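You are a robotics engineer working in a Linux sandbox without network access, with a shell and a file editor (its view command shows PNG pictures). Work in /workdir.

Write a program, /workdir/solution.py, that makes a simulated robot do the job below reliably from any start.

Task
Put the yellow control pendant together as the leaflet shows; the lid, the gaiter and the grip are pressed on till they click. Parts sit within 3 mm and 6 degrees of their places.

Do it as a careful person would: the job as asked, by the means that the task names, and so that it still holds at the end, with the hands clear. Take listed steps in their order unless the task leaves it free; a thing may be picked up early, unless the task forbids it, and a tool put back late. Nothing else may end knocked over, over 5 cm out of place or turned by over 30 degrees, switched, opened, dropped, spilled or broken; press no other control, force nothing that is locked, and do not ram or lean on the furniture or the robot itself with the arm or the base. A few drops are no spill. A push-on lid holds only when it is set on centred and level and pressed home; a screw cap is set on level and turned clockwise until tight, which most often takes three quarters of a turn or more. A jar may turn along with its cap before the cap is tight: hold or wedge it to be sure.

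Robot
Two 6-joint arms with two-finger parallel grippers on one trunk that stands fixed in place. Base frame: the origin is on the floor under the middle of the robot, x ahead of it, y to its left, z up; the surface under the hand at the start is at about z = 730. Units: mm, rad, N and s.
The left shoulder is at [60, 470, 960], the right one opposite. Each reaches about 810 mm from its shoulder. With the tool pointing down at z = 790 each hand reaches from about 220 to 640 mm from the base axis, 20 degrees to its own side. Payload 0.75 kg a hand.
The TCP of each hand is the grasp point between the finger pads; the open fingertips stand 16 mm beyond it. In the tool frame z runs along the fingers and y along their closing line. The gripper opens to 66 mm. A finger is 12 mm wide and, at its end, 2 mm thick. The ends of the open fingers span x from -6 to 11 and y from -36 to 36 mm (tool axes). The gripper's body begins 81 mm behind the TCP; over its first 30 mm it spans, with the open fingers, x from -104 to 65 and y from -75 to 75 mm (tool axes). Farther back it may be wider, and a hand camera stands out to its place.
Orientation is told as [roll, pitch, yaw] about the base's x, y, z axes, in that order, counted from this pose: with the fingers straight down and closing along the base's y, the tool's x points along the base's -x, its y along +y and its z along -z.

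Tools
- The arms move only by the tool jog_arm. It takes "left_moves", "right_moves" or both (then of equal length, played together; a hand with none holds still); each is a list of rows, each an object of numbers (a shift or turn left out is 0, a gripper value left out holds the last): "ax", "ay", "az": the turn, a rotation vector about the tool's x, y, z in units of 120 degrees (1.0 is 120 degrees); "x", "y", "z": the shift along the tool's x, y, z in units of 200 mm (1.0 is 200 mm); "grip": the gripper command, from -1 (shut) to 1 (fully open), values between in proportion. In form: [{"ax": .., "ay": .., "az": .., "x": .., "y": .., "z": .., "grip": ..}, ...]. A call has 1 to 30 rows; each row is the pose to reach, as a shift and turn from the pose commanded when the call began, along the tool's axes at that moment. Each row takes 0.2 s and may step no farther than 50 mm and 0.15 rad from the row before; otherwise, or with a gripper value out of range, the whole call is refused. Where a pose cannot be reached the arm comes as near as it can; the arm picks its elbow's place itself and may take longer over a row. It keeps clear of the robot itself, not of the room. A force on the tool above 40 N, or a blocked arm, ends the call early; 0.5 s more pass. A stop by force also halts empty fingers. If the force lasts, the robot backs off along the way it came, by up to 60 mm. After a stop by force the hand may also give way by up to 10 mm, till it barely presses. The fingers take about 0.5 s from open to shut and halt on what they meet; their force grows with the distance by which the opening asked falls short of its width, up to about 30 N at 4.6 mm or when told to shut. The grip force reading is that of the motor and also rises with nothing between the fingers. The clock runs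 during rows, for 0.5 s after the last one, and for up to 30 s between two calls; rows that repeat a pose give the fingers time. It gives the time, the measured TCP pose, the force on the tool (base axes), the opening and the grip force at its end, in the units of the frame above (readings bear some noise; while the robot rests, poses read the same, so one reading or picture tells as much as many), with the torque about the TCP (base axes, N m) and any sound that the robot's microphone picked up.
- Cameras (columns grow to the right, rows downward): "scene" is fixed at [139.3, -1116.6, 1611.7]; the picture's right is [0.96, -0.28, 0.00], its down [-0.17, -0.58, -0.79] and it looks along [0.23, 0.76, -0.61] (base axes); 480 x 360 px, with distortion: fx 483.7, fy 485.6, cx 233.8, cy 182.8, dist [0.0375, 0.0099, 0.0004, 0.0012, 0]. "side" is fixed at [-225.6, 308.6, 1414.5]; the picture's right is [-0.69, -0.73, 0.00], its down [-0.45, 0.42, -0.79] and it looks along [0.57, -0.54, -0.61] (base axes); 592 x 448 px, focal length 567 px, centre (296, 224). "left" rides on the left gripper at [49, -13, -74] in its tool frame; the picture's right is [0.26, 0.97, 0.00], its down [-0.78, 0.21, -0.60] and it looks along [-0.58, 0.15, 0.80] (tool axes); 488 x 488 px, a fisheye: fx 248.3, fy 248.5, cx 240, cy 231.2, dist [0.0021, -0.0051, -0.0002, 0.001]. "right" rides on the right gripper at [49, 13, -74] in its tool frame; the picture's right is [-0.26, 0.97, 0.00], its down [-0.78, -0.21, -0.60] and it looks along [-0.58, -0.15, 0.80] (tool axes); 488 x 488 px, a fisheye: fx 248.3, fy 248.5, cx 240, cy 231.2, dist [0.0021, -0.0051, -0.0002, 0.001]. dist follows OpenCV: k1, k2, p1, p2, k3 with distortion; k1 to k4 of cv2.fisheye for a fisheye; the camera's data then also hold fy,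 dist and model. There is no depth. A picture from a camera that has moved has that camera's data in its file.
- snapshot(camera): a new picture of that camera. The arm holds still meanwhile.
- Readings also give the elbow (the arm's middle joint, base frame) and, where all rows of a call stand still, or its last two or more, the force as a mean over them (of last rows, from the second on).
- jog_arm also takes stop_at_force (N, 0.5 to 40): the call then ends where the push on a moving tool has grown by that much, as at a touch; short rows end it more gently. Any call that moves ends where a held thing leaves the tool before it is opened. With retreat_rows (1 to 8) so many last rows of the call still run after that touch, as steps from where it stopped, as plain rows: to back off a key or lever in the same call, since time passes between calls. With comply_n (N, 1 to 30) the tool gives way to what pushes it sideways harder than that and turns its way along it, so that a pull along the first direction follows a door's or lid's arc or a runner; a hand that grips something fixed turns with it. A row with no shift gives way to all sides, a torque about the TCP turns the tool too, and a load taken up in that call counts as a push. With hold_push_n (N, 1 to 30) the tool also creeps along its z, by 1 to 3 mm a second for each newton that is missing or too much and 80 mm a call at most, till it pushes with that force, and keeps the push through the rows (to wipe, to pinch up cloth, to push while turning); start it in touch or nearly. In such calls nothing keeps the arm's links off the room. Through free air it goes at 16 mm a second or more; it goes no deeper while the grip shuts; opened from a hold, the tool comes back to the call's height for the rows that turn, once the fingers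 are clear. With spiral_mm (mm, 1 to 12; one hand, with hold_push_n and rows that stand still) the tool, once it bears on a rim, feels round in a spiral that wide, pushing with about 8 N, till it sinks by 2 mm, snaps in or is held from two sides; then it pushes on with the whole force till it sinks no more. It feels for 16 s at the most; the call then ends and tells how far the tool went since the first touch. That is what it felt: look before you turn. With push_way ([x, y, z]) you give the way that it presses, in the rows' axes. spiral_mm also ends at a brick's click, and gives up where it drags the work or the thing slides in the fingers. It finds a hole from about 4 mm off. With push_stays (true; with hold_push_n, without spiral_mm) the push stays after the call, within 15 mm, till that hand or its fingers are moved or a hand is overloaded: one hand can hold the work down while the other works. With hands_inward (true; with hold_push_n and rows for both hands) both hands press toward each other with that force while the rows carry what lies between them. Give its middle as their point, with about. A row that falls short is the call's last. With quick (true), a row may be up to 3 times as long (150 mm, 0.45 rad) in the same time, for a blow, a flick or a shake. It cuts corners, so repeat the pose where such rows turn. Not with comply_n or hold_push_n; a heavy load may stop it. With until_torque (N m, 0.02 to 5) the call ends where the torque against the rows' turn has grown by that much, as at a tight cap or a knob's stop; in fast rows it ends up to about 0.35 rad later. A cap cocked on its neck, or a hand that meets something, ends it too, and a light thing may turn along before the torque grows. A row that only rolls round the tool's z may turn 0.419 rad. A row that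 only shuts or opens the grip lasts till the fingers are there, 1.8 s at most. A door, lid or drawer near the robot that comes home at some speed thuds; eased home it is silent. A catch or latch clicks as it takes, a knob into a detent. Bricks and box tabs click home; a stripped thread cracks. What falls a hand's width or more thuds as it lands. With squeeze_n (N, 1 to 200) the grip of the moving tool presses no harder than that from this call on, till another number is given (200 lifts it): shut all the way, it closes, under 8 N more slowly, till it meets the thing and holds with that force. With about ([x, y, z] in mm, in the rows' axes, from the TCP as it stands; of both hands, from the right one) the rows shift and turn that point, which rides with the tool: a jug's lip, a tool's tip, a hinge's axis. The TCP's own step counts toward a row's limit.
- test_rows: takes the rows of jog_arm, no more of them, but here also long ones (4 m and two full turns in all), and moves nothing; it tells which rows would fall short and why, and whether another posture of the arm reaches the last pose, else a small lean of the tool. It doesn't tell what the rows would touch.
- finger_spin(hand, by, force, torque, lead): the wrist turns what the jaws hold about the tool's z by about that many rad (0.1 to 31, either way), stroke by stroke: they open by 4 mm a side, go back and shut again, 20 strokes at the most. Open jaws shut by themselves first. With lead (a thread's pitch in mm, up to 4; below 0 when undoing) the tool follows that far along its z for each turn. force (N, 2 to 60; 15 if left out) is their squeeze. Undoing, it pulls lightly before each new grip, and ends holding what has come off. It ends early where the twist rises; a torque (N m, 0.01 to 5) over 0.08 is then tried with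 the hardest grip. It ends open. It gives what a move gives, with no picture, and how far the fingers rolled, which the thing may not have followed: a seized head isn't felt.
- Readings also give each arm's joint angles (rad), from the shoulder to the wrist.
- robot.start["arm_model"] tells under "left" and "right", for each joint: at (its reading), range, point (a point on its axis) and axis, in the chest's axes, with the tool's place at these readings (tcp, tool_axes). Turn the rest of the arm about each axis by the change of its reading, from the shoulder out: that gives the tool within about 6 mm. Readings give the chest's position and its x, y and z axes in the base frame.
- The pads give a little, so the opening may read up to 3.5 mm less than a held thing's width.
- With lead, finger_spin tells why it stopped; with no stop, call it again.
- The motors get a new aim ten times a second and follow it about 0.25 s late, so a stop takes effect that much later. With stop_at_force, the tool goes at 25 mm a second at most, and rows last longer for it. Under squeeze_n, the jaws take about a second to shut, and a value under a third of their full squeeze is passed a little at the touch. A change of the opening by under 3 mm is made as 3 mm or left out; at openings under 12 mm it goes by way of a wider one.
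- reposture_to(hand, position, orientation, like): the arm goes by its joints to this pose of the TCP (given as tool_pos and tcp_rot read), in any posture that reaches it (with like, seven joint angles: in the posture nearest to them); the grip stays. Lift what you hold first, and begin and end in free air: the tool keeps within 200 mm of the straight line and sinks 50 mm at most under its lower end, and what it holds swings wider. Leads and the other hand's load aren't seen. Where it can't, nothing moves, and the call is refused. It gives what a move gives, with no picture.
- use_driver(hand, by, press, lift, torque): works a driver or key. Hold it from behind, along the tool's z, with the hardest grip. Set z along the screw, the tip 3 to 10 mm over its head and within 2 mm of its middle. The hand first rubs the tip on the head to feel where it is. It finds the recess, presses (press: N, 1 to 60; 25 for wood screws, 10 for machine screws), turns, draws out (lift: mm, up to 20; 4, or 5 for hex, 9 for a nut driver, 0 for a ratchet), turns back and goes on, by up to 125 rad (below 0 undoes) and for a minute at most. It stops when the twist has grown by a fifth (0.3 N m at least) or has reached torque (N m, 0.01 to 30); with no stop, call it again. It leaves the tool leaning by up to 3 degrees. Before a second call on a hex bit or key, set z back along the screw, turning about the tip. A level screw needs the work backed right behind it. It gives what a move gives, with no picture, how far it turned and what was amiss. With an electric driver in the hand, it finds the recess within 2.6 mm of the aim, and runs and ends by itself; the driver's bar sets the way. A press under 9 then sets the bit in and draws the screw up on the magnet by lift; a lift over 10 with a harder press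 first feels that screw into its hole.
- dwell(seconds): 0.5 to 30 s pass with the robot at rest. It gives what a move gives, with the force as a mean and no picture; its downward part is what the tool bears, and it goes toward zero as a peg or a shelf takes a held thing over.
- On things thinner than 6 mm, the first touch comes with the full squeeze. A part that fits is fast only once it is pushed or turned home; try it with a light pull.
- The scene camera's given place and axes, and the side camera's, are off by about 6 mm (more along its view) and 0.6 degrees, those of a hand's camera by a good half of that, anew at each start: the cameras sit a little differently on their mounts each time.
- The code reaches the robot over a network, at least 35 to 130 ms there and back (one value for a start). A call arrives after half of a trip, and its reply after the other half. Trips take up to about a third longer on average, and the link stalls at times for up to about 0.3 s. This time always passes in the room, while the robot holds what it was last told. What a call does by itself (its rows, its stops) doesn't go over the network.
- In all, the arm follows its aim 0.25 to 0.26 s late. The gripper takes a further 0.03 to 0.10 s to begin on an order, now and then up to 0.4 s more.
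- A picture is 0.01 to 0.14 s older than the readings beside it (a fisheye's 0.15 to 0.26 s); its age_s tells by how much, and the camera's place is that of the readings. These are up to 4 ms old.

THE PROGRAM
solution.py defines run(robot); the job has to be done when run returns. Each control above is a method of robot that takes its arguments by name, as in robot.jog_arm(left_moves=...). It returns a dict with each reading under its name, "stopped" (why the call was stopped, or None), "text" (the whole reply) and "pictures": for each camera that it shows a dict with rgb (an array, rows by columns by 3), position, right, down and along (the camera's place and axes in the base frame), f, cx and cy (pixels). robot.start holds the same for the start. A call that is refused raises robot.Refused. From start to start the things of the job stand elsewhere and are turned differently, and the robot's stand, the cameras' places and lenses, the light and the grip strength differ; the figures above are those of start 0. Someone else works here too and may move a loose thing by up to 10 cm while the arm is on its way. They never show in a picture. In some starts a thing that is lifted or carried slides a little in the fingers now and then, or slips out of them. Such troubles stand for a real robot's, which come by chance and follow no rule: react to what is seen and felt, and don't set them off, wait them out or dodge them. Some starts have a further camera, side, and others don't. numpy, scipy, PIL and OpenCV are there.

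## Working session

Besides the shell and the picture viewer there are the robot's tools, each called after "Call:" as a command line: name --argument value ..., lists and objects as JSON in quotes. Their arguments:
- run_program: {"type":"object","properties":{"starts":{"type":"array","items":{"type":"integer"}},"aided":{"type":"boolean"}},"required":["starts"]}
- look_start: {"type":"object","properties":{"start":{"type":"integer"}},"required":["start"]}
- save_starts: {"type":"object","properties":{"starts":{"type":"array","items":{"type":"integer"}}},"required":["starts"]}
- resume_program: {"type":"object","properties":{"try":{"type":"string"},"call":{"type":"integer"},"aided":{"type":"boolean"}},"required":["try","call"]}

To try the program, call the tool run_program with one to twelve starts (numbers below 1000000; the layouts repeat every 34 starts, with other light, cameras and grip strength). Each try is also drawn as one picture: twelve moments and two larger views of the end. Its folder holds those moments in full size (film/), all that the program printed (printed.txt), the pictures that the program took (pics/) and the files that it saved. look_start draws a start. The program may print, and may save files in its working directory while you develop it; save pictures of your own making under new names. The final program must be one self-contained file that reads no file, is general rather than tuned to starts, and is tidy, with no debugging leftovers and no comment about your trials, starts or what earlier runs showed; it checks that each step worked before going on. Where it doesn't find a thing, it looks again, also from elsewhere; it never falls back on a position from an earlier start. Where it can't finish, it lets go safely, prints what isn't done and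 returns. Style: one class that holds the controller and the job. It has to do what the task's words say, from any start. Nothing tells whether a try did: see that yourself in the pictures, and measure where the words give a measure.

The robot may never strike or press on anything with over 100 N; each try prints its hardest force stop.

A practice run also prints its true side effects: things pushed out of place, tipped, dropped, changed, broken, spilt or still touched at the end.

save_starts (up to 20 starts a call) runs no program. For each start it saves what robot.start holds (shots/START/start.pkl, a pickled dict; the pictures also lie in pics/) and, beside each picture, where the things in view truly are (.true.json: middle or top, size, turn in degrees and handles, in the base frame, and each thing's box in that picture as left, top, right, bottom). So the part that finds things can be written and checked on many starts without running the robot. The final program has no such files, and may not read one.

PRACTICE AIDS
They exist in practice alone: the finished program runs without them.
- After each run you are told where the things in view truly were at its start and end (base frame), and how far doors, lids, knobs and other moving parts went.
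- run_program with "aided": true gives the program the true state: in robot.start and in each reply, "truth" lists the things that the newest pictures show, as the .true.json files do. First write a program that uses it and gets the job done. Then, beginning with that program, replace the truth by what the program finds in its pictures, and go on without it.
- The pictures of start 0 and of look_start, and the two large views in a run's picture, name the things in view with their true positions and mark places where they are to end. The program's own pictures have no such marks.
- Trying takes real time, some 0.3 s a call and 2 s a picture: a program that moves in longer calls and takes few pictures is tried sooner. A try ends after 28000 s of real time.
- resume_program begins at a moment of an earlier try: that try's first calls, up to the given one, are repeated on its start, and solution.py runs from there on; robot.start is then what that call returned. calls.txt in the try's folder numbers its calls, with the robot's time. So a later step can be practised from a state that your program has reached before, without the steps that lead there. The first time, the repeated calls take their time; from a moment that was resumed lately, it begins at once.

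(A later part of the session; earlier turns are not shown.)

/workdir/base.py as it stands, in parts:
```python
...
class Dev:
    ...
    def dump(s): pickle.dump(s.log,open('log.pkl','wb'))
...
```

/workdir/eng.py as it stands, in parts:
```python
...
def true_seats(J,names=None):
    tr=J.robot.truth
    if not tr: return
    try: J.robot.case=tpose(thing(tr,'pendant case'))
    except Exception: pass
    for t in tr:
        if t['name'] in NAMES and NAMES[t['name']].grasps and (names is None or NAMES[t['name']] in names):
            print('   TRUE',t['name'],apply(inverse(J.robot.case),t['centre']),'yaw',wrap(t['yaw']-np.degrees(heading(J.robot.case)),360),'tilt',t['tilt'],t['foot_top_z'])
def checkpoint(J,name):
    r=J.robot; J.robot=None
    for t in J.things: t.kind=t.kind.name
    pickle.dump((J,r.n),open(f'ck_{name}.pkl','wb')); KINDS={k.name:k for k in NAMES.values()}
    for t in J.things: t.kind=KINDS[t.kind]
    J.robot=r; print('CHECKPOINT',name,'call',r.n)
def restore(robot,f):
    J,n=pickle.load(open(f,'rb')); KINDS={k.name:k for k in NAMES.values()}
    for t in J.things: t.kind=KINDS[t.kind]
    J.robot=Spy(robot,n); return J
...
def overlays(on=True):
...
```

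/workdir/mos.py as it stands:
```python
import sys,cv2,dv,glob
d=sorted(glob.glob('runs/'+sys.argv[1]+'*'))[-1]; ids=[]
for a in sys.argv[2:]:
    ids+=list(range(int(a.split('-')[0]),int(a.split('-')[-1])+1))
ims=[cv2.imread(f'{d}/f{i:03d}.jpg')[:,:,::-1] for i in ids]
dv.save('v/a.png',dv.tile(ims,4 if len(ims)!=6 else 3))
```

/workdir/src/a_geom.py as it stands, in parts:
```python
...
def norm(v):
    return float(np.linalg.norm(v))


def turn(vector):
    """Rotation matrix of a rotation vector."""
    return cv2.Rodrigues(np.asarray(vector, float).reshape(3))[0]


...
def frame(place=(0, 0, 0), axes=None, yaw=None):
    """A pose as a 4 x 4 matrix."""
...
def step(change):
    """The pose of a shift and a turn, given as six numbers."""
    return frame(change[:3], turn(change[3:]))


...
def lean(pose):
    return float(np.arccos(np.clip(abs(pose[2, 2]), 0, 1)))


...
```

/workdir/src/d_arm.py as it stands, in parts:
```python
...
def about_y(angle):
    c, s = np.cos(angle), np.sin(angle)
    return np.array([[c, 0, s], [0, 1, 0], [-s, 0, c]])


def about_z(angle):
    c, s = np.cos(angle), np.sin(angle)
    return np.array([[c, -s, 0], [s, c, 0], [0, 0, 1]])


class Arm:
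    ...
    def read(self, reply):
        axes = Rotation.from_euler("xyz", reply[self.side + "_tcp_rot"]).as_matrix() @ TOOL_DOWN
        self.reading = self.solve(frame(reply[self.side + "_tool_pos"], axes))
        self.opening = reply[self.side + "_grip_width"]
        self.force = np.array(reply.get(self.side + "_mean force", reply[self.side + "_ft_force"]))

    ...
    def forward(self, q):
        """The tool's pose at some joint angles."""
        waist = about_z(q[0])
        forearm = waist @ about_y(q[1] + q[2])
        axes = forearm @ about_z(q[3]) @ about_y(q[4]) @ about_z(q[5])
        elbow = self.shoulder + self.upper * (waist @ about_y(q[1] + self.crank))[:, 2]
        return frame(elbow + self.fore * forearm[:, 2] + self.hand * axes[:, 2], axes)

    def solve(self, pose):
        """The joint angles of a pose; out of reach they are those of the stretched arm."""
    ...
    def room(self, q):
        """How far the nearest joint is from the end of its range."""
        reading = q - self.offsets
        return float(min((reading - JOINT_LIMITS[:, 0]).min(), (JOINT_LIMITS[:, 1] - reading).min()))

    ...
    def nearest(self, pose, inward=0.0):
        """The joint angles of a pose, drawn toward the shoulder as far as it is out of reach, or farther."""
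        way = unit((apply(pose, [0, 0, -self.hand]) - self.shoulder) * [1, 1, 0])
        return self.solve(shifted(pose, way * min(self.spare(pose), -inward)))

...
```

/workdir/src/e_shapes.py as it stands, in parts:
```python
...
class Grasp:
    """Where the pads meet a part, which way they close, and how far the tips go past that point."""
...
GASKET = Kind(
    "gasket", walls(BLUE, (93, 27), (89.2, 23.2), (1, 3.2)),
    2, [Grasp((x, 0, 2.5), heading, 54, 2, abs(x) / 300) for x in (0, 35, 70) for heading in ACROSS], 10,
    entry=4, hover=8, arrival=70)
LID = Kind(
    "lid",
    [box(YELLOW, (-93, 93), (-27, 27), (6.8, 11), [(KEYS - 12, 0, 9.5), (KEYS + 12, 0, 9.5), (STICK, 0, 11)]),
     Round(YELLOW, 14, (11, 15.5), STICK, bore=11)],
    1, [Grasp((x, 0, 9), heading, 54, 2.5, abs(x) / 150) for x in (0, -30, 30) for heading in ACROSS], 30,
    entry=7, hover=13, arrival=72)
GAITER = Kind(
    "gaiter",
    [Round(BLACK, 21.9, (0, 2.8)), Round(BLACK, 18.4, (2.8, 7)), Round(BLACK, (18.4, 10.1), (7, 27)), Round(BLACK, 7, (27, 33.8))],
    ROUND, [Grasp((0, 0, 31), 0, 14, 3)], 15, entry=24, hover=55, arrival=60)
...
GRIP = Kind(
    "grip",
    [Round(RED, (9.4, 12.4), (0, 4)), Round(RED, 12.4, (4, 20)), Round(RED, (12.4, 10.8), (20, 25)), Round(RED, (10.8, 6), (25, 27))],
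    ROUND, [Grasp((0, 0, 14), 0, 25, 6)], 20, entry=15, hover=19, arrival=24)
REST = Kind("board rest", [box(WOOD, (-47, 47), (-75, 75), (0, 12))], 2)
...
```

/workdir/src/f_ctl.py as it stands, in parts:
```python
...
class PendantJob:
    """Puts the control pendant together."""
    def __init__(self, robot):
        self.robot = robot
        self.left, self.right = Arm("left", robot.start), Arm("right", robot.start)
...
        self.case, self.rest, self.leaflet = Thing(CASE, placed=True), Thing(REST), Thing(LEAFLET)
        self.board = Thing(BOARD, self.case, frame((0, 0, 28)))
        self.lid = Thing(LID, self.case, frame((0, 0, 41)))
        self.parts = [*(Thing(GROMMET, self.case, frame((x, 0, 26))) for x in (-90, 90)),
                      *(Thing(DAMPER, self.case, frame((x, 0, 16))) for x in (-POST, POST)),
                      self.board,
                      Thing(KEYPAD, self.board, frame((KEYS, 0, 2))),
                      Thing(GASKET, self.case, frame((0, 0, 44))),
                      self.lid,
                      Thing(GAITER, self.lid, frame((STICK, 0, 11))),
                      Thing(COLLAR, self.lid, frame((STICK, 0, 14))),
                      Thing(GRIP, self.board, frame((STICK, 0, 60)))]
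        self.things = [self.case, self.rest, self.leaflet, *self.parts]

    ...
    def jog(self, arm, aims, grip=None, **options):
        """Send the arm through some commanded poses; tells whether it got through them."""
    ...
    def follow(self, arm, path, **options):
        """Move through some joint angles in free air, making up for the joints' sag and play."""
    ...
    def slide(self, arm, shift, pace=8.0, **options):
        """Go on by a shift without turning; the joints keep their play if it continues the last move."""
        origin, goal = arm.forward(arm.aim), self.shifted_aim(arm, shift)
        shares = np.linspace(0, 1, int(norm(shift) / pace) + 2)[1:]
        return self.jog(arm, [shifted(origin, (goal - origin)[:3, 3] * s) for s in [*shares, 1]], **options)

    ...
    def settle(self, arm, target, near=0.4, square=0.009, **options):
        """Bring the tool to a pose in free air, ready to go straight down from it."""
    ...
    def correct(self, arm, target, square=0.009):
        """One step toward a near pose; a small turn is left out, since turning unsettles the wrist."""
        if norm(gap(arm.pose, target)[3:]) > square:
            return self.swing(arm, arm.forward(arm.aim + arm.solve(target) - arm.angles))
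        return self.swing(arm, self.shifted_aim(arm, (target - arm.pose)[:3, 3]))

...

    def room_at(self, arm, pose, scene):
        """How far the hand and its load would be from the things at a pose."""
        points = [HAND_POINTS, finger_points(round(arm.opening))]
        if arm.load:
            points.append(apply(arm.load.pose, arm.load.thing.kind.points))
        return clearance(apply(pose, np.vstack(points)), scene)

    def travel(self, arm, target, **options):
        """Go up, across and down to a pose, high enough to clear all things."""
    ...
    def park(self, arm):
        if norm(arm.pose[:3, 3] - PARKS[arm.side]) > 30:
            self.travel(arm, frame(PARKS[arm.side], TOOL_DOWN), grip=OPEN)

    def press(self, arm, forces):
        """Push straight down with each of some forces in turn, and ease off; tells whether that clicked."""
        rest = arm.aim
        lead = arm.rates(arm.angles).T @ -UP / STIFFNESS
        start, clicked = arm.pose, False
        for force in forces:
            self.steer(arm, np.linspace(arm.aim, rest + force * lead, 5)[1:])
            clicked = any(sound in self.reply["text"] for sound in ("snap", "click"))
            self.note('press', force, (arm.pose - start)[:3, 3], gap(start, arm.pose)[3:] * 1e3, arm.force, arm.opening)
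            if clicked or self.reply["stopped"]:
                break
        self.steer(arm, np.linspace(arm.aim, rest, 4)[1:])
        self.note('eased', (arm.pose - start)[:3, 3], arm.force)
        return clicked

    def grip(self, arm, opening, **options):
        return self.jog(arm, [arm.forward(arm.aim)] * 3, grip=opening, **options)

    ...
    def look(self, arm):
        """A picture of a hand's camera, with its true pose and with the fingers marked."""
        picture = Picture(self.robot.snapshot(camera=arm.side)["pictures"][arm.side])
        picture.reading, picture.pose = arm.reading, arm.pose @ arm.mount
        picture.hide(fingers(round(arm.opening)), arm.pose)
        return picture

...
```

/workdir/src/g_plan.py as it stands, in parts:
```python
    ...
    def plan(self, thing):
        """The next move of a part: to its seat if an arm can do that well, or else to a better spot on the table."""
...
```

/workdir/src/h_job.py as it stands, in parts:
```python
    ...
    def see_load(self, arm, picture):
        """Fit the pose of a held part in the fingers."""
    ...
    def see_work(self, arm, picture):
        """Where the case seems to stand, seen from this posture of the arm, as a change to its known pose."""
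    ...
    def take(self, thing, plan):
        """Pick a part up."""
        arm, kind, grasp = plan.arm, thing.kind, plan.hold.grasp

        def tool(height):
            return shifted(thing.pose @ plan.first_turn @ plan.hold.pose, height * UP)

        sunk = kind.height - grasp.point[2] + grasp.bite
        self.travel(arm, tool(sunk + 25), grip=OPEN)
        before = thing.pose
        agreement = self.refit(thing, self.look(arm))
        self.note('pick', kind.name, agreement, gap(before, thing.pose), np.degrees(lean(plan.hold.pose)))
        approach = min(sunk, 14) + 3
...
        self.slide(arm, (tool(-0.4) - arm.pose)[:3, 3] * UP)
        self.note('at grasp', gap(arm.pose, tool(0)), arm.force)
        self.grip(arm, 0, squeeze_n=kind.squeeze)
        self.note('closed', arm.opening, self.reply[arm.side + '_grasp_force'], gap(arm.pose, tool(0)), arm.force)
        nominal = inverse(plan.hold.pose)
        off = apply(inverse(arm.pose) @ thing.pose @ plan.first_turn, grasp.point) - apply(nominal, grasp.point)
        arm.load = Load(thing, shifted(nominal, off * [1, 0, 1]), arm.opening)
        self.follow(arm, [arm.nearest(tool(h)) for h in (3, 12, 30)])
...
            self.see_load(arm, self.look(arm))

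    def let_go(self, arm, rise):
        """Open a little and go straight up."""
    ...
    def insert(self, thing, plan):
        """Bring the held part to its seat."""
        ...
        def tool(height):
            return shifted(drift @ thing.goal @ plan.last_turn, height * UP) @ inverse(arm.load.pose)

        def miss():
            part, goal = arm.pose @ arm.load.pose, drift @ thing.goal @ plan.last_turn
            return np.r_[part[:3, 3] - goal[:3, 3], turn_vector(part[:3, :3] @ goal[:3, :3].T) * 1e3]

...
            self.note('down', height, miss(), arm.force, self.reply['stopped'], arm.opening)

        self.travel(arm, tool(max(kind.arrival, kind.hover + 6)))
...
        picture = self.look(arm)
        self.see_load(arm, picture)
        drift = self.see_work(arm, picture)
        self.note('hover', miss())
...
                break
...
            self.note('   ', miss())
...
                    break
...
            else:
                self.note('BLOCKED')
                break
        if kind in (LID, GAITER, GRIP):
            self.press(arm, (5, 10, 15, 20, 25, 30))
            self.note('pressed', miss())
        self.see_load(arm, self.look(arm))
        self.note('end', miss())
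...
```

```bash
cd /workdir
python - <<'E'
s=open('src/f_ctl.py').read()
s=s.replace('''    def room_at(''','''    def wiggle(self, arm, size, twist):
        """Rub the tool's tip to and fro in all directions, with the wrist alone, and twist it a little."""
        origin, aims = arm.forward(arm.aim), []
        hand = arm.hand * origin[:3, 2]
        for row in range(1, 28):
            self.phase += 1
            shift = size * np.sin(row * np.pi / 3) * about_z(0.125 * self.phase)[:, 0]
            rock = np.cross(hand, shift) / arm.hand ** 2
            rock[2] = twist * np.sin(0.73 * self.phase) * (row < 27)
            aims.append(frame(origin[:3, 3] + shift, turn(rock) @ origin[:3, :3]))
        return self.jog(arm, aims + [origin])

    def room_at(''')
s=s.replace("        self.arms = self.right, self.left\n","        self.arms, self.phase = (self.right, self.left), 0\n")
s=s.replace('"click" in self.reply["text"]','any(sound in self.reply["text"] for sound in ("snap", "click"))')
open('src/f_ctl.py','w').write(s)
s=open('src/h_job.py').read()
i=s.index("        self.travel(arm, tool(max(kind.arrival"); j=s.index("        self.see_load(arm, self.look(arm))\n        self.note('end'")
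s=s[:i]+'''        def lower(height):
            self.slide(arm, height * UP - miss()[:3] * [0.6, 0.6, 1])
            self.note('down', height, miss(), arm.force, self.reply['stopped'], arm.opening)

        self.travel(arm, tool(max(kind.arrival, kind.hover + 6)))
        self.settle(arm, tool(kind.hover), near=1.5)
        picture = self.look(arm)
        self.see_load(arm, picture)
        drift = self.see_work(arm, picture)
        self.note('hover', miss())
        for _ in range(4):
            if norm(miss()[:2]) < 0.5 and norm(miss()[3:]) < 12:
                break
            self.correct(arm, arm.pose @ step(0.8 * gap(arm.pose, tool(kind.hover))), 0.009)
            self.note('   ', miss())
        if kind.hover > kind.entry + 12:
            lower(kind.entry + 6)
        lower(kind.entry + 1)
        for height in sorted({kind.entry - 3.5, max(kind.entry - 8, kind.drop), kind.drop}, reverse=True):
            lower(height - 1.5)
            for size in (2, 3, 4, 5):
                if miss()[2] < height + 1:
                    break
                self.wiggle(arm, size, 0.012 * size / 3)
                self.note('wiggle', size, miss(), arm.force, arm.opening)
            else:
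                self.note('BLOCKED')
                break
        if kind in (LID, GAITER, GRIP):
            self.press(arm, (5, 10, 15, 20, 25, 30))
            self.note('pressed', miss())
'''+s[j:]
open('src/h_job.py','w').write(s)
s=open('src/h_job.py').read()
s=s.replace("self.settle(arm, tool(approach), near=0.9)","self.settle(arm, tool(approach), near=1.5, square=0.02)")
s=s.replace("""        self.grip(arm, 0, squeeze_n=kind.squeeze)
        self.grip(arm, 0)
""","""        self.grip(arm, 0, squeeze_n=kind.squeeze)
""")
s=s.replace("""        self.grip(arm, grasp.width + 2 * plan.margin)
        self.follow(arm, [arm.nearest(tool(h)) for h in np.linspace(sunk + 20, approach + 6, 4)])
""","""        self.follow(arm, [arm.nearest(tool(h)) for h in np.linspace(sunk + 20, approach + 6, 4)], grip=grasp.width + 2 * plan.margin)
""")
s=s.replace("""        self.see_load(arm, self.look(arm))

    def let_go""","""        if kind is not GASKET:
            self.see_load(arm, self.look(arm))

    def let_go""")
open('src/h_job.py','w').write(s)
s=open('src/e_shapes.py').read()
s=s.replace("[Grasp((0, 0, 14), 0, 25, 6)], 30,","[Grasp((0, 0, 14), 0, 25, 6)], 20,")
open('src/e_shapes.py','w').write(s)
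E
cat > solution.py <<'E'
import sys; sys.path.insert(0,'/workdir')
from eng import *
overlays()
def run(robot):
    J=restore(robot,'/workdir/runs/014_start28/ck_cal.pkl'); J.phase=0
    for i,p in list(enumerate(J.parts))[:8]:
        pl=J.plan(p); print('PLAN',p.kind.name,pl.arm.side,pl.cost,pl.hold.grasp,np.degrees(lean(pl.hold.pose)),pl.spot)
        J.take(p,pl); J.insert(p,pl); true_seats(J,[p.kind]); checkpoint(J,str(i))
E
python -c "import solution"
```

```text
(no output)
```

Call:
resume_program --try "014_start28" --call 17 --aided true

```text
start 28: the program ran to its end; ended at 398 s after 222 calls; force stops 0; side effects: none; picture: runs/015_start28/film.png
truly, at the start (base frame, mm): pendant case middle [370.0, -210.0, 754.0], turned -90.0 degrees; slot grommet middle [289.0, -158.0, 739.0], turned 173.0 degrees; damper ring middle [271.0, -541.0, 736.0], turned -173.0 degrees; slot grommet middle [286.0, -211.0, 739.0], turned 93.0 degrees; damper ring middle [378.0, -434.0, 736.0], turned 173.0 degrees; joystick board middle [338.0, 10.0, 779.0], turned 106.0 degrees; rubber keypad middle [449.0, -390.0, 744.0], turned 128.0 degrees; lid gasket middle [437.0, 47.0, 744.0], turned -83.0 degrees; clamp collar middle [215.0, -227.0, 734.0], turned -44.0 degrees; pendant lid middle [227.0, 16.0, 738.0], turned -102.0 degrees; stick gaiter middle [288.0, -403.0, 747.0], turned -95.0 degrees; stick grip middle [288.0, -275.0, 743.0], turned -69.0 degrees; wooden board rest middle [399.0, 42.0, 736.0], turned -83.0 degrees; pendant leaflet middle [633.0, -165.0, 863.0], turned -84.0 degrees
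truly, at the end (base frame, mm): pendant case middle [370.0, -210.0, 754.0], turned -90.0 degrees; slot grommet middle [370.0, -120.0, 765.0], turned -91.0 degrees; damper ring middle [370.0, -148.0, 752.0], turned 27.0 degrees; slot grommet middle [370.0, -300.0, 765.0], turned 90.0 degrees; damper ring middle [370.0, -272.0, 752.0], turned 143.0 degrees; joystick board middle [370.0, -209.0, 795.0], turned -90.0 degrees; rubber keypad middle [371.0, -184.0, 774.0], turned -90.0 degrees; lid gasket middle [370.0, -206.0, 778.0], turned 90.0 degrees; clamp collar middle [215.0, -227.0, 734.0], turned -44.0 degrees; pendant lid middle [227.0, 16.0, 738.0], turned -102.0 degrees; stick gaiter middle [288.0, -403.0, 747.0], turned -95.0 degrees; stick grip middle [288.0, -275.0, 743.0], turned -69.0 degrees; pendant leaflet middle [633.0, -165.0, 863.0], turned -84.0 degrees; wooden board rest middle [398.0, 41.0, 736.0], turned -83.0 degrees
1] None 53.4
  fit#46 [342.0] load 0.809 [ 0.74  0.04  1.15 -1.23 14.92 -4.55]
[342.0] end [ 0.31  1.85  1.9  -9.24 -5.76  0.52]
   STOP 199 stopped in row 5 (right hand): the held thing left the tool; the commanded pose is now the measured one
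   WIDTH 199 right 53.4 -> 38.6 0.0 t 346.4
  fit#47 [347.7] work 0.743 [-0.43 -0.33  0.09 -1.3   0.07  1.5 ]
  fit#48 [347.7] placed 0.937 [-3.74  0.01 -0.16  0.02  0.    0.  ]
   TRUE lid gasket [-4.  0. 48.] yaw -180.0 tilt 1 [774.0, 782.0]
CHECKPOINT 6 call 201
PLAN lid right 0.5639606150732475 Grasp(point=(0, 0, 9), heading=-1.5707963267948966, width=54, bite=2.5, cost=0.0, seats=True) 0.0 None
[347.7] travel right [235.31  17.76 786.  ] 1 30.0
  fit#49 [351.1] pick lid 0.774 [ 1.08 -0.65  0.09 -0.    0.   -0.01] 0
[360.3] at grasp [10.95  4.86 46.33 -0.01  0.03  0.01] [ 0.2 -1.5  2.1]
[361.9] closed 0 25.4 [11.5   2.84 44.83 -0.01  0.03  0.01] [ 0.09 -0.36  0.95]
  fit#50 [363.2] load 0.265 [-0.37  1.05  0.49 14.89  0.14  0.57]
[363.2] travel right [ 376.28 -197.97  909.32] 2 30.0
  fit#51 [375.1] load 0.0733 [-0.25  1.29 -0.23  8.59 10.15 58.86]
  fit#52 [375.1] work 0.372 [-1.48 -0.48  0.49  0.54 -0.84 -1.1 ]
[375.1] hover [ 1.7  -0.54 12.63 11.21 -8.05 59.68]
[377.8]     [-0.03  0.04 12.19  2.28 -0.77 12.44]
[380.2]     [-0.05  0.49 12.4   1.47 -0.7   4.42]
[381.1] down 8 [ 0.37  0.43  8.27  3.44 -2.72  4.58] [ 0.3 -0.4  0.4] None 0
[382.1] down 2 [-0.16  0.42  2.17  1.56 -2.58  4.72] [0.6 0.1 1.6] None 0
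[383.0] down -1.5 [-0.17  0.13 -1.34  1.59 -2.55  4.81] [0.5 0.5 0.3] None 0
[384.6] press 5 [-1.61 -1.09 -4.54] [-4.86  5.12  0.1 ] [0.4 0.  0.8] 0
[386.1] press 10 [-4.62 -3.7  -9.74] [-18.38  19.56   0.71] [0.5 0.2 0.5] 0
[387.7] press 15 [ -6.43  -5.21 -13.99] [-25.22  24.78   0.95] [0.5 0.6 0.2] 0
[389.3] press 20 [-10.24  -8.32 -19.61] [-40.63  41.32   0.99] [-1.2 -1.4  0.8] 0
[390.8] press 25 [-11.04  -9.43 -21.63] [-43.57  43.42   1.13] [ 0.4 -0.4  1.4] 0
[392.4] press 30 [-13.56 -11.43 -27.22] [-55.06  55.9    0.08] [-0.5 -0.4  0. ] 0
[393.7] eased [ -4.63  -4.32 -13.21] [ 0.5 -0.4 -1.5]
[393.7] pressed [ -6.54  -5.93 -14.14 -24.53  24.33   7.02]
  fit#53 [393.7] load 0.0371 [ -1.35  -0.35  -0.15  -3.25  15.12 -10.69]
[393.7] end [ -6.89  -4.58 -14.32  -9.52  27.32  -3.9 ]
  fit#54 [398.1] work 0.191 [ 0.35  0.04 -0.49 -1.93 -0.97 -3.12]
  fit#55 [398.1] placed 0.337 [ 1.91  3.98 -0.56 -0.01 -0.02  0.01]
   TRUE pendant lid [-226. -143.    8.] yaw -12.0 tilt 0 [730.0, 746.0]
CHECKPOINT 7 call 239
```

```bash
cd /workdir; cat runs/015*/printed.txt | grep -v 'travel\|at grasp' | cut -c1-150 | head -105
```

```text
PLAN slot grommet right -0.37958333333333294 Grasp(point=(0, 0, 10), heading=0, width=15, bite=5, cost=0.0, seats=True) 0.0 None
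  fit#1 [42.0] pick slot grommet 0.694 [-0.35  0.64  0.04  0.    0.   -0.01] 0
[52.4] closed 13.3 19.3 [ 1.32 -0.48 -0.26  0.   -0.   -0.  ] [-0.98 -1.5   1.05]
  fit#2 [53.8] load 0.927 [-0.17 -0.62 -0.36 -6.95  0.62 10.81]
  fit#3 [66.1] load 0.515 [ -0.09  -0.24  -0.1  -16.03  -1.05   5.43]
  fit#4 [66.1] work 0.6 [-0.   -0.84  0.02  1.12  1.39 -0.26]
[66.1] hover [-0.04 -0.41 25.31 -2.54 17.29  7.61]
[68.7]     [ 0.11 -0.43 24.51 -0.96  3.55 -0.26]
[69.7] down 19 [-0.15 -0.67 18.97 -2.93  5.58 -0.17] [-0.3 -0.3  0.9] None 13.3
[70.6] down 13.0 [-1.02  0.22 12.43 -3.91  7.63  1.93] [-0.3 -0.6  1.7] None 13.3
[71.6] down 8.5 [-0.74  0.52  7.51 -3.87  7.68  2.02] [-0.4 -0.5  0. ] None 13.3
[72.7] down -1.5 [-0.54  0.59 -0.51 -5.72  5.78  2.16] [-1.2 -0.8  1.4] None 13.3
  fit#5 [72.7] load 0.753 [ 0.05 -0.02 -0.22  1.12  0.25  0.81]
[72.7] end [-0.56  0.54 -0.73 -5.48  4.66  2.96]
  fit#6 [77.1] work 0.625 [-0.34 -0.95  0.06 -0.15 -0.31 -0.61]
  fit#7 [77.1] placed 0.718 [-0.17 -0.21 -0.71 -0.   -0.01 -0.  ]
   TRUE slot grommet [-90.   0.  35.] yaw -1.0 tilt 0 [756.0, 774.0]
   TRUE slot grommet [  1. -84.   9.] yaw -177.0 tilt 0 [730.0, 748.0]
CHECKPOINT 0 call 44
PLAN slot grommet right -0.3565038954249179 Grasp(point=(0, 0, 10), heading=0, width=15, bite=5, cost=0.0, seats=True) 0.0 None
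  fit#8 [83.9] pick slot grommet 0.608 [-0.31 -0.37  0.   -0.    0.   -0.01] 0
[94.4] closed 13.3 19.8 [ 1.89 -1.75 -0.09  0.01  0.   -0.01] [-0.64 -0.98  0.74]
  fit#9 [95.8] load 0.809 [-0.16 -0.52 -0.1   9.04  2.1  11.38]
  fit#10 [101.4] load 0.864 [ -0.08  -0.12  -0.24 -10.5   -1.75  -2.97]
  fit#11 [101.4] work 0.641 [-0.1   0.75 -0.05 -4.02  0.29  0.37]
[101.4] hover [  0.62  -0.53  25.27   2.37 -18.31   1.31]
[104.0]     [-0.2   0.25 25.34 -1.08 -2.44  1.23]
[104.9] down 19 [ 0.41  0.48 17.7  -0.87 -4.35  1.39] [ 0.2 -0.8  1. ] None 13.3
[105.9] down 13.0 [-0.07 -0.12 14.48 -1.71 -6.31  1.5 ] [ 1.1 -0.5  1.7] None 13.3
[106.8] down 8.5 [ 0.21  0.    8.85 -1.61 -6.25  1.61] [ 1.4 -0.5  2.4] None 13.3
[108.0] down -1.5 [ 0.13 -0.17 -0.3  -0.5  -4.15 -0.24] [-0.2 -1.5  8.3] None 13.3
  fit#12 [108.0] load 0.712 [ 0.02 -0.16 -0.3  -1.27  1.54  6.8 ]
[108.0] end [ 0.28 -0.14 -0.61 -2.04 -5.41  6.56]
  fit#13 [113.2] work 0.622 [ 0.1   0.54 -0.09 -3.32  1.8   1.55]
  fit#14 [113.2] placed 0.68 [ 0.24 -0.24  0.19  0.   -0.02 -0.02]
   TRUE slot grommet [-90.   0.  35.] yaw -1.0 tilt 0 [756.0, 774.0]
   TRUE slot grommet [90.  0. 35.] yaw -180.0 tilt 0 [756.0, 774.0]
CHECKPOINT 1 call 68
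PLAN damper ring right -0.14165978073891958 Grasp(point=(0, 0, 7.5), heading=0, width=16, bite=3.5, cost=0.0, seats=True) 10.000000000000012 None
  fit#15 [117.2] pick damper ring 0.946 [-3.12  1.03 -0.    0.    0.   -0.  ] 10.0
[128.0] closed 14.0 5.9 [ 1.96 -1.08 -1.48  0.    0.01 -0.  ] [-1.07  0.22  0.88]
  fit#16 [129.3] load 0.823 [-0.31 -1.23 -0.18 -6.8  -4.18  3.43]
  fit#17 [142.9] load 0.775 [ 0.06  0.07 -0.21  4.69  0.24 -0.13]
  fit#18 [142.9] work 0.725 [-0.34 -0.68  0.15  2.78 -0.    0.99]
[142.9] hover [ 0.71 -1.1  31.69  0.18  0.4   1.38]
[145.5]     [ 0.47 -0.44 30.46 -1.82  2.36  1.05]
[147.9]     [-0.62 -0.12 29.57 -2.64  0.46  0.93]
[150.2]     [ 0.44  1.23 32.61  0.34 -2.53  1.37]
[152.6]     [-0.28  0.38 30.71  2.33 -2.44  2.77]
[153.7] down 27.5 [-0.1   0.66 27.29  0.4  -2.42  4.49] [ 0.7 -0.1  1.4] None 14.0
[154.6] down 21.5 [-0.52 -0.09 21.98  0.57 -4.25  6.63] [ 0.9 -0.1  1.9] None 13.8
   WIDTH 91 right 13.8 -> 14.5 13.9 t 155.8
[155.8] down 17.0 [-0.26  0.22 16.34  0.67 -4.11  6.74] [0.6 0.6 2.2] None 14.5
[156.7] down 12.5 [-0.4  -0.15 13.52  2.58 -2.05  7.12] [ 1.4 -0.4  1.1] None 14.7
  fit#19 [156.7] load 0.688 [ 0.08  0.13  0.09  3.05  0.48 -0.25]
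[156.7] end [-0.26 -0.23 13.61  3.05 -5.11  6.87]
  fit#20 [161.1] work 0.736 [-0.01 -0.46  0.47 -1.03 -0.41 -0.89]
  fit#21 [161.1] placed 0.656 [-0.12 -0.18  0.06  0.   -0.    0.  ]
   TRUE damper ring [-62.   0.  22.] yaw 117.0 tilt 0 [746.0, 758.0]
   TRUE damper ring [224.   8.   6.] yaw -97.0 tilt 0 [730.0, 742.0]
CHECKPOINT 2 call 97
PLAN damper ring right -0.2336950984760489 Grasp(point=(0, 0, 7.5), heading=0, width=16, bite=3.5, cost=0.0, seats=True) 0.0 None
  fit#22 [168.6] pick damper ring 0.953 [-1.99 -0.71 -0.01 -0.    0.   -0.  ] 0
   WIDTH 101 right 41.9 -> 32.9 0.1 t 171.3
[179.7] closed 13.8 5.8 [ 0.19 -0.2  -1.4  -0.    0.01 -0.  ] [-1.16 -0.28  0.79]
  fit#23 [181.1] load 0.768 [ -0.18  -0.24  -0.25 -23.83  -1.76   0.26]
  fit#24 [186.9] load 0.71 [-0.01 -0.2   0.02 19.84 -0.57  0.03]
  fit#25 [186.9] work 0.747 [-0.19  0.31  0.09 -3.96  0.46 -0.46]
[186.9] hover [-0.92 -0.53 30.58  5.52 16.77  2.66]
[189.5]     [ 0.39 -0.15 31.33  4.6  -1.31  0.69]
[190.5] down 27.5 [ 0.17  0.37 27.41  4.7  -1.26  0.77] [-1.6  1.   1.4] None 13.8
[191.4] down 21.5 [ 0.19 -0.22 24.1   4.31 -3.16  0.86] [-0.6 -2.5  7.5] None 13.8
   WIDTH 115 right 13.8 -> 14.5 7.7 t 197.6
[197.6] wiggle 2 [ -0.07  -0.12  19.66   3.13  -0.67 -10.03] [-0.4  0.9  1.2] 14.5
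[198.6] down 17.0 [ 0.16  0.09 17.76  2.72 -2.58 -8.98] [ 0.4 -0.6  1.4] None 14.5
[199.5] down 12.5 [ 0.23 -0.   12.83  2.78 -2.53 -7.89] [ 1.1 -0.9  2. ] None 14.5
  fit#26 [199.5] load 0.443 [ 0.04  0.   -0.14 -5.78  0.27  0.03]
[199.5] end [ 0.24  0.03 12.69  0.95 -8.02 -7.87]
  fit#27 [204.1] work 0.652 [-0.07  0.35 -0.09 -2.08  2.14 -0.  ]
  fit#28 [204.1] placed 0.689 [ 0.02 -0.23 -0.42  0.   -0.    0.  ]
   TRUE damper ring [-62.   0.  22.] yaw 117.0 tilt 0 [746.0, 758.0]
   TRUE damper ring [62.  0. 22.] yaw -127.0 tilt 0 [746.0, 758.0]
CHECKPOINT 3 call 122
PLAN joystick board right 0.04420227609225706 Grasp(point=(36.0, 0, 10), heading=3.141592653589793, width=22, bite=4, cost=0.0, seats=True) 10.0000000
  fit#29 [212.7] pick joystick board 0.83 [ 0.15  1.54  0.91 -0.   -0.01  0.  ] 10.0
   WIDTH 127 right 43.7 -> 37.5 0.0 t 215.5
[220.6] closed 20.9 33.1 [ 1.84  0.71 -2.43 -0.    0.    0.01] [0.36 1.44 5.77]
  fit#30 [222.0] load 0.843 [ 0.74  0.83 -0.03  9.92  6.11 -9.09]
  fit#31 [233.2] load 0.834 [ 0.18 -0.09 -0.01 -6.78  0.76  2.82]
  fit#32 [233.2] work 0.758 [-0.07 -0.1   0.21 -5.07 -0.62  0.11]
[233.2] hover [ 1.    0.22 22.77  4.28  0.5   3.69]
[235.9]     [ 0.44  0.05 22.31  5.35 -1.46  3.53]
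[236.8] down 15.5 [ 0.49  0.05 16.19  5.44 -1.42  1.66] [1.  0.6 0.3] None 20.9
[237.8] down 9.5 [ 0.37  0.19 10.01  6.6  -3.34 -0.39] [-0.4  0.2  0.3] None 20.9
[238.8] down 5 [ 0.3   0.05  4.01  4.63 -1.37  0.1 ] [-0.4  0.   0.4] None 20.9
[239.7] down -1.5 [ 0.16  0.18  0.57  6.66 -3.28  1.81] [ 0.6 -1.1  5.4] None 20.9
  fit#33 [239.7] load 0.521 [ 0.04 -0.14 -0.09 -2.88 -2.62 -0.52]
[239.7] end [ 0.02  0.14  0.48  4.07 -0.37  1.31]
  fit#34 [245.0] work 0.782 [-0.26  0.05  0.31 -3.66 -2.07 -0.65]
  fit#35 [245.0] placed 0.759 [-0.06 -0.02  0.01 -0.01 -0.    0.  ]
   TRUE joystick board [ 0.  0. 65.] yaw 0.0 tilt 0 [758.0, 833.0]
CHECKPOINT 4 call 147
PLAN keypad right -0.38 Grasp(point=(12, 0, 21), heading=1.5707963267948966, width=16, bite=5, cost=0.0, seats=True) 0.0 None
  fit#36 [251.4] pick keypad 0.559 [-1.02 -2.11 -0.03 -0.   -0.   -0.  ] 0
[264.2] closed 14.5 16.1 [ 0.4   0.88  0.34  0.    0.   -0.  ] [0.06 0.03 1.92]
```

```bash
cd /workdir && cat runs/015*/printed.txt | sed -n '/CHECKPOINT 4/,/closed 0 /p' | cut -c1-170; python mos.py 015 43-50
```

```text
CHECKPOINT 4 call 147
PLAN keypad right -0.38 Grasp(point=(12, 0, 21), heading=1.5707963267948966, width=16, bite=5, cost=0.0, seats=True) 0.0 None
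[245.0] travel right [ 444.25 -381.29  797.9 ] 4 30.0
  fit#36 [251.4] pick keypad 0.559 [-1.02 -2.11 -0.03 -0.   -0.   -0.  ] 0
[262.2] at grasp [ 0.22  0.62  0.54  0.    0.   -0.  ] [ 0.  -0.1  0.4]
[264.2] closed 14.5 16.1 [ 0.4   0.88  0.34  0.    0.   -0.  ] [0.06 0.03 1.92]
  fit#37 [265.5] load 0.533 [  0.7   -0.01  -0.94   1.91 -34.34   4.63]
[265.5] travel right [ 376.27 -201.39  817.33] 4 21.0
  fit#38 [278.0] load 0.389 [  0.43  -0.03  -0.21  -1.87 -16.69  -5.35]
  fit#39 [278.0] work 0.668 [-0.04 -0.24  0.22 -1.54 -0.45  1.39]
[278.0] hover [ -0.9   -0.9    6.37 -13.81   4.16  -7.46]
[280.6]     [-0.07  0.43  6.7  -5.94  1.27 -2.51]
[281.6] down 5 [ 0.12  0.54  4.89 -5.92  1.28 -2.48] [ 0.2 -0.7  1.4] None 14.5
[282.6] down -1 [ 0.62  0.85  0.74 -2.76 -2.58 -2.51] [ 0.8 -0.6  4.8] None 14.5
[283.5] down -1.5 [ 1.    0.76  0.25 -2.66 -4.55 -3.58] [-0.7 -2.7  9.3] None 14.5
  fit#40 [283.5] load 0.715 [-1.3   0.06  1.03  0.43 47.15 -2.8 ]
[283.5] end [ 1.07  2.05  1.28 44.49 -5.48 -6.38]
  fit#41 [289.1] work 0.684 [-0.38  0.07  0.07 -0.6  -0.1   0.37]
  fit#42 [289.1] placed 0.776 [-1.42  0.38  5.33 -0.03  0.01  0.  ]
   TRUE rubber keypad [-26.   1.  44.] yaw 0.0 tilt 0 [760.0, 788.0]
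CHECKPOINT 5 call 172
PLAN gasket right 1.2533283620222584 Grasp(point=(70, 0, 2.5), heading=1.5707963267948966, width=54, bite=2, cost=0.23333333333333334, seats=True) 10.000000000000012 None
[289.1] travel right [453.49 -29.16 785.15] 1 24.8
  fit#43 [292.9] pick gasket 0.94 [-1.21 -1.21  0.64 -0.   -0.    0.01] 10.0
[303.6] at grasp [ 0.28  0.7  -0.72  0.    0.    0.  ] [-2.4 -2.7  1.1]
[307.6] closed 26.0 8.6 [-0.84  0.36 -1.61  0.01 -0.    0.  ] [-0.89 -1.03  1.19]
[308.9] travel right [ 376.9  -138.4   858.07] 2 24.6
   WIDTH 185 right 26.0 -> 52.4 13.4 t 317.9
   WIDTH 186 right 52.4 -> 53.4 12.5 t 320.3
  fit#44 [327.4] load 0.916 [ -1.07  -0.19  -2.19   4.27 -12.33   0.2 ]
  fit#45 [327.4] work 0.557 [-0.52 -0.44 -0.07 -0.92 -0.83 -0.19]
[327.4] hover [ 0.73 -2.89  5.54 14.39 -0.62 -0.66]
[330.1]     [ 1.07 -0.05  8.23  3.41 -0.95  4.13]
[332.4]     [-0.34 -0.    7.58  5.45 -0.86  4.18]
[333.4] down 5 [-0.75 -0.03  5.61  3.51 -0.87  4.2 ] [0.9 0.  1. ] None 53.4
[334.9] down -1 [-0.29  0.49  4.2   3.71 -4.73  3.01] [-1.9 -3.4 10.3] None 53.4
[341.0] wiggle 2 [ 0.3   0.97  1.29  3.62 -2.77  4.65] [ 0.4 -0.4  7.6] 53.4
[342.0] down -1.5 [ 0.35  1.11  0.75  5.69 -4.65  5.08] [-1.  -0.7 12.1] None 53.4
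  fit#46 [342.0] load 0.809 [ 0.74  0.04  1.15 -1.23 14.92 -4.55]
[342.0] end [ 0.31  1.85  1.9  -9.24 -5.76  0.52]
   STOP 199 stopped in row 5 (right hand): the held thing left the tool; the commanded pose is now the measured one
   WIDTH 199 right 53.4 -> 38.6 0.0 t 346.4
  fit#47 [347.7] work 0.743 [-0.43 -0.33  0.09 -1.3   0.07  1.5 ]
  fit#48 [347.7] placed 0.937 [-3.74  0.01 -0.16  0.02  0.    0.  ]
   TRUE lid gasket [-4.  0. 48.] yaw -180.0 tilt 1 [774.0, 782.0]
CHECKPOINT 6 call 201
PLAN lid right 0.5639606150732475 Grasp(point=(0, 0, 9), heading=-1.5707963267948966, width=54, bite=2.5, cost=0.0, seats=True) 0.0 None
[347.7] travel right [235.31  17.76 786.  ] 1 30.0
  fit#49 [351.1] pick lid 0.774 [ 1.08 -0.65  0.09 -0.    0.   -0.01] 0
[360.3] at grasp [10.95  4.86 46.33 -0.01  0.03  0.01] [ 0.2 -1.5  2.1]
[361.9] closed 0 25.4 [11.5   2.84 44.83 -0.01  0.03  0.01] [ 0.09 -0.36  0.95]
```

View /workdir/v/a.png

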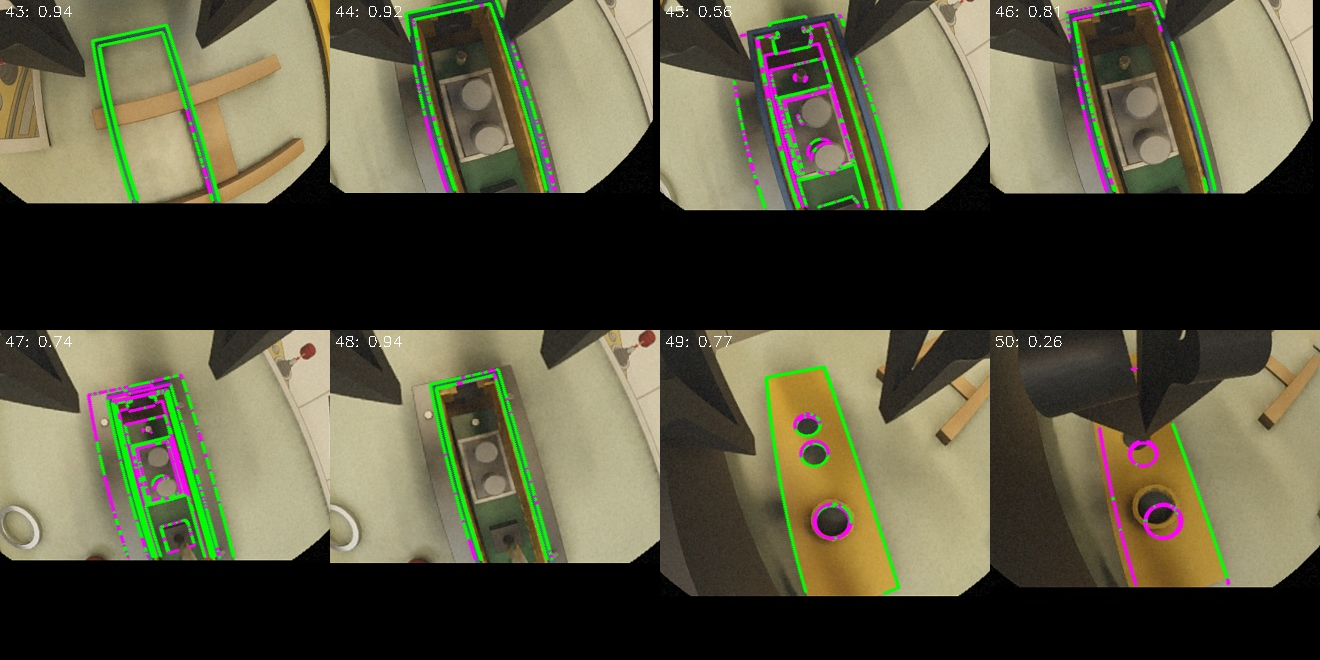

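```bash
cd /workdir && cat > solution.py <<'E'
import sys; sys.path.insert(0,'/workdir')
from eng import *
def run(robot):
    J=PendantJob(robot); R=J.right
    def test(arm,T):
        g=(gap(arm.forward(arm.aim),T)/ROW_UNITS).tolist()
        try: r=robot.test_rows(**{arm.side+'_moves':[dict(zip(("x","y","z","ax","ay","az"),g))]})
        except robot.Refused as e: return 'REFUSED '+str(e)
        return r
    r=test(R,frame([227,16,745],TOOL_DOWN,yaw=1.4)); print({k:v for k,v in r.items() if k!='pictures'})
    r=test(R,frame([327,-160,745],TOOL_DOWN,yaw=1.4)); print({k:v for k,v in r.items() if k!='pictures'})
    for y,yaw in ((-100,1.57),(-100,0),(-300,1.57)):
        for x in (260,230,200,170):
            print(x,y,yaw,test(R,frame([x,y,745],TOOL_DOWN,yaw=yaw))['text'][:400])
E
```

```text
(no output)
```

Call:
run_program --starts '[28]' --aided true

```text
start 28: the program ran to its end; ended at 1 s after 14 calls; force stops 0; side effects: none; picture: runs/016_start28/film.png
truly, at the start (base frame, mm): pendant case middle [370.0, -210.0, 754.0], turned -90.0 degrees; slot grommet middle [289.0, -158.0, 739.0], turned 173.0 degrees; damper ring middle [271.0, -541.0, 736.0], turned -173.0 degrees; slot grommet middle [286.0, -211.0, 739.0], turned 93.0 degrees; damper ring middle [378.0, -434.0, 736.0], turned 173.0 degrees; joystick board middle [338.0, 10.0, 779.0], turned 106.0 degrees; rubber keypad middle [449.0, -390.0, 744.0], turned 128.0 degrees; lid gasket middle [437.0, 47.0, 744.0], turned -83.0 degrees; clamp collar middle [215.0, -227.0, 734.0], turned -44.0 degrees; pendant lid middle [227.0, 16.0, 738.0], turned -102.0 degrees; stick gaiter middle [288.0, -403.0, 747.0], turned -95.0 degrees; stick grip middle [288.0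, -275.0, 743.0], turned -69.0 degrees; wooden board rest middle [399.0, 42.0, 736.0], turned -83.0 degrees; pendant leaflet middle [633.0, -165.0, 863.0], turned -84.0 degrees
truly, at the end (base frame, mm): pendant case middle [370.0, -210.0, 754.0], turned -90.0 degrees; slot grommet middle [289.0, -158.0, 739.0], turned 173.0 degrees; damper ring middle [271.0, -541.0, 736.0], turned -173.0 degrees; slot grommet middle [286.0, -211.0, 739.0], turned 93.0 degrees; damper ring middle [378.0, -434.0, 736.0], turned 173.0 degrees; joystick board middle [338.0, 10.0, 779.0], turned 106.0 degrees; rubber keypad middle [449.0, -390.0, 744.0], turned 128.0 degrees; lid gasket middle [437.0, 47.0, 744.0], turned -83.0 degrees; clamp collar middle [215.0, -227.0, 734.0], turned -44.0 degrees; pendant lid middle [227.0, 16.0, 738.0], turned -102.0 degrees; stick gaiter middle [288.0, -403.0, 747.0], turned -95.0 degrees; stick grip middle [288.0, -275.0, 743.0], turned -69.0 degrees; wooden board rest middle [399.0, 42.0, 736.0], turned -83.0 degrees; pendant leaflet middle [633.0, -165.0, 863.0], turned -84.0 degrees
ze': [44.0, 44.0, 34.0], 'yaw': -95.0, 'tilt': 0, 'foot_top_z': [730.0, 764.0]}, {'name': 'stick grip', 'centre': [288.0, -275.0, 743.0], 'size': [25.0, 25.0, 27.0], 'yaw': -69.0, 'tilt': 0, 'foot_top_z': [730.0, 757.0]}, {'name': 'wooden board rest', 'centre': [399.0, 42.0, 736.0], 'size': [94.0, 150.0, 12.0], 'yaw': -83.0, 'tilt': 0, 'foot_top_z': [730.0, 742.0]}, {'name': 'pendant leaflet', 'centre': [633.0, -165.0, 863.0], 'size': [420.0, 193.0, 265.0], 'yaw': -84.0, 'tilt': 0, 'foot_top_z': [730.0, 995.0]}]}
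260 -100 1.57 every row is in reach
230 -100 1.57 right hand would fall short: row 1 (row 1: the arm would meet the robot's body; short by 35.0 mm and 0.122 rad; no clear posture reaches the last pose from here; it does with the tool turned by [0.0, 0.524, 0.0] rad about the base axes)
200 -100 1.57 right hand would fall short: row 1 (row 1: the arm would meet the robot's body; short by 96.0 mm and 0.332 rad; no clear posture reaches the last pose from here)
170 -100 1.57 right hand would fall short: row 1 (row 1: the arm would meet the robot's body; short by 130.0 mm and 0.454 rad; no clear posture reaches the last pose from here)
260 -100 0 every row is in reach
230 -100 0 right hand would fall short: row 1 (row 1: the arm would meet the robot's body; short by 25.0 mm and 0.0 rad; no clear posture reaches the last pose from here; it does with the tool turned by [0.192, 0.192, 0.0] rad about the base axes)
200 -100 0 right hand would fall short: row 1 (row 1: the arm would meet the robot's body; short by 38.0 mm and 0.0 rad; no clear posture reaches the last pose from here; it does with the tool turned by [0.0, 0.524, 0.0] rad about the base axes)
170 -100 0 right hand would fall short: row 1 (row 1: the arm would meet the robot's body; short by 78.0 mm and 0.0 rad; no clear posture reaches the last pose from here)
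260 -300 1.57 every row is in reach
230 -300 1.57 right hand would fall short: row 1 (row 1: the arm would meet the robot's body; short by 26.0 mm and 0.122 rad; no clear posture reaches the last pose from here; it does with the tool turned by [-0.367, 0.367, 0.0] rad about the base axes)
200 -300 1.57 right hand would fall short: row 1 (row 1: the arm would meet the robot's body; short by 72.0 mm and 0.332 rad; no clear posture reaches the last pose from here)
170 -300 1.57 right hand would fall short: row 1 (row 1: the arm would meet the robot's body; short by 101.0 mm and 0.454 rad; no clear posture reaches the last pose from here)
```

```bash
cd /workdir; cat runs/016*/printed.txt | cut -c1-900 | head -8
```

```text
{'stopped': None, 'text': 'right hand would fall short: row 1 (row 1: the arm would meet the other arm; short by 193.0 mm and 0.524 rad; no clear posture reaches the last pose from here)', 'right hand would fall short': 'row 1 (row 1: the arm would meet the other arm; short by 193.0 mm and 0.524 rad; no clear posture reaches the last pose from here)', 'truth': [{'name': 'pendant case', 'centre': [370.0, -210.0, 754.0], 'size': [220.0, 96.0, 48.0], 'yaw': -90.0, 'tilt': 0, 'foot_top_z': [730.0, 778.0]}, {'name': 'slot grommet', 'centre': [289.0, -158.0, 739.0], 'size': [15.0, 24.0, 18.0], 'yaw': 173.0, 'tilt': 0, 'foot_top_z': [730.0, 748.0]}, {'name': 'damper ring', 'centre': [271.0, -541.0, 736.0], 'size': [16.0, 16.0, 12.0], 'yaw': -173.0, 'tilt': 0, 'foot_top_z': [730.0, 742.0]}, {'name': 'slot grommet', 'centre': [286.0, -211.0, 739.0], 'size': [15.0, 24.0, 18.0], 'yaw': 93.0, 'tilt'
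{'stopped': None, 'text': 'every row is in reach', 'every row is in reach': '', 'truth': [{'name': 'pendant case', 'centre': [370.0, -210.0, 754.0], 'size': [220.0, 96.0, 48.0], 'yaw': -90.0, 'tilt': 0, 'foot_top_z': [730.0, 778.0]}, {'name': 'slot grommet', 'centre': [289.0, -158.0, 739.0], 'size': [15.0, 24.0, 18.0], 'yaw': 173.0, 'tilt': 0, 'foot_top_z': [730.0, 748.0]}, {'name': 'damper ring', 'centre': [271.0, -541.0, 736.0], 'size': [16.0, 16.0, 12.0], 'yaw': -173.0, 'tilt': 0, 'foot_top_z': [730.0, 742.0]}, {'name': 'slot grommet', 'centre': [286.0, -211.0, 739.0], 'size': [15.0, 24.0, 18.0], 'yaw': 93.0, 'tilt': 0, 'foot_top_z': [730.0, 748.0]}, {'name': 'damper ring', 'centre': [378.0, -434.0, 736.0], 'size': [16.0, 16.0, 12.0], 'yaw': 173.0, 'tilt': 0, 'foot_top_z': [730.0, 742.0]}, {'name': 'joystick board', 'centre': [338.0, 10.0, 779.0], 'size': [142.0, 36.0, 75.0], 'yaw': 1
260 -100 1.57 every row is in reach
230 -100 1.57 right hand would fall short: row 1 (row 1: the arm would meet the robot's body; short by 35.0 mm and 0.122 rad; no clear posture reaches the last pose from here; it does with the tool turned by [0.0, 0.524, 0.0] rad about the base axes)
200 -100 1.57 right hand would fall short: row 1 (row 1: the arm would meet the robot's body; short by 96.0 mm and 0.332 rad; no clear posture reaches the last pose from here)
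170 -100 1.57 right hand would fall short: row 1 (row 1: the arm would meet the robot's body; short by 130.0 mm and 0.454 rad; no clear posture reaches the last pose from here)
260 -100 0 every row is in reach
230 -100 0 right hand would fall short: row 1 (row 1: the arm would meet the robot's body; short by 25.0 mm and 0.0 rad; no clear posture reaches the last pose from here; it does with the tool turned by [0.192, 0.192, 0.0] rad about the base axes)
```

```bash
cd /workdir && cat > solution.py <<'E'
import sys; sys.path.insert(0,'/workdir')
from eng import *
def run(robot):
    J=PendantJob(robot); R=J.right; J.park(J.left); J.travel(R,frame([380,-300,880],TOOL_DOWN))
    def test(arm,Ts):
        rows=[dict(zip(("x","y","z","ax","ay","az"),(gap(arm.forward(arm.aim),T)/ROW_UNITS).tolist())) for T in Ts]
        return robot.test_rows(**{arm.side+'_moves':rows})['text']
    out=[]
    for yaw in np.radians([0,45,90,135,180,-135,-90,-45]):
        for tilt in np.radians([0,-28,28]):
            for z in (748,790,830):
                if z==830 and tilt: continue
                A=about_z(yaw)@about_y(tilt)@TOOL_DOWN; T=lambda x:frame([x,-300,z],A)
                q=R.solve(T(380))
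                if R.room(q)<.05 or R.room(R.solve(T(230)))<.02: continue
                path=[R.forward(a) for a in np.linspace(R.aim,q,5)[1:]]
                lo,hi=120,376
                t=test(R,path)
                if 'every' not in t: print('skip',np.degrees([yaw,tilt]),z,t[:120]); continue
                why=''
                while hi-lo>2:
                    m=(lo+hi)/2; t=test(R,path+[T(m)])
                    if 'every' in t: hi=m
                    else: lo=m; why=t
                print(np.degrees([yaw,tilt]),z,hi,why[40:100]); out.append((T(hi),why))
    pickle.dump(out,open('limits.pkl','wb'))
E
```

```text
(no output)
```

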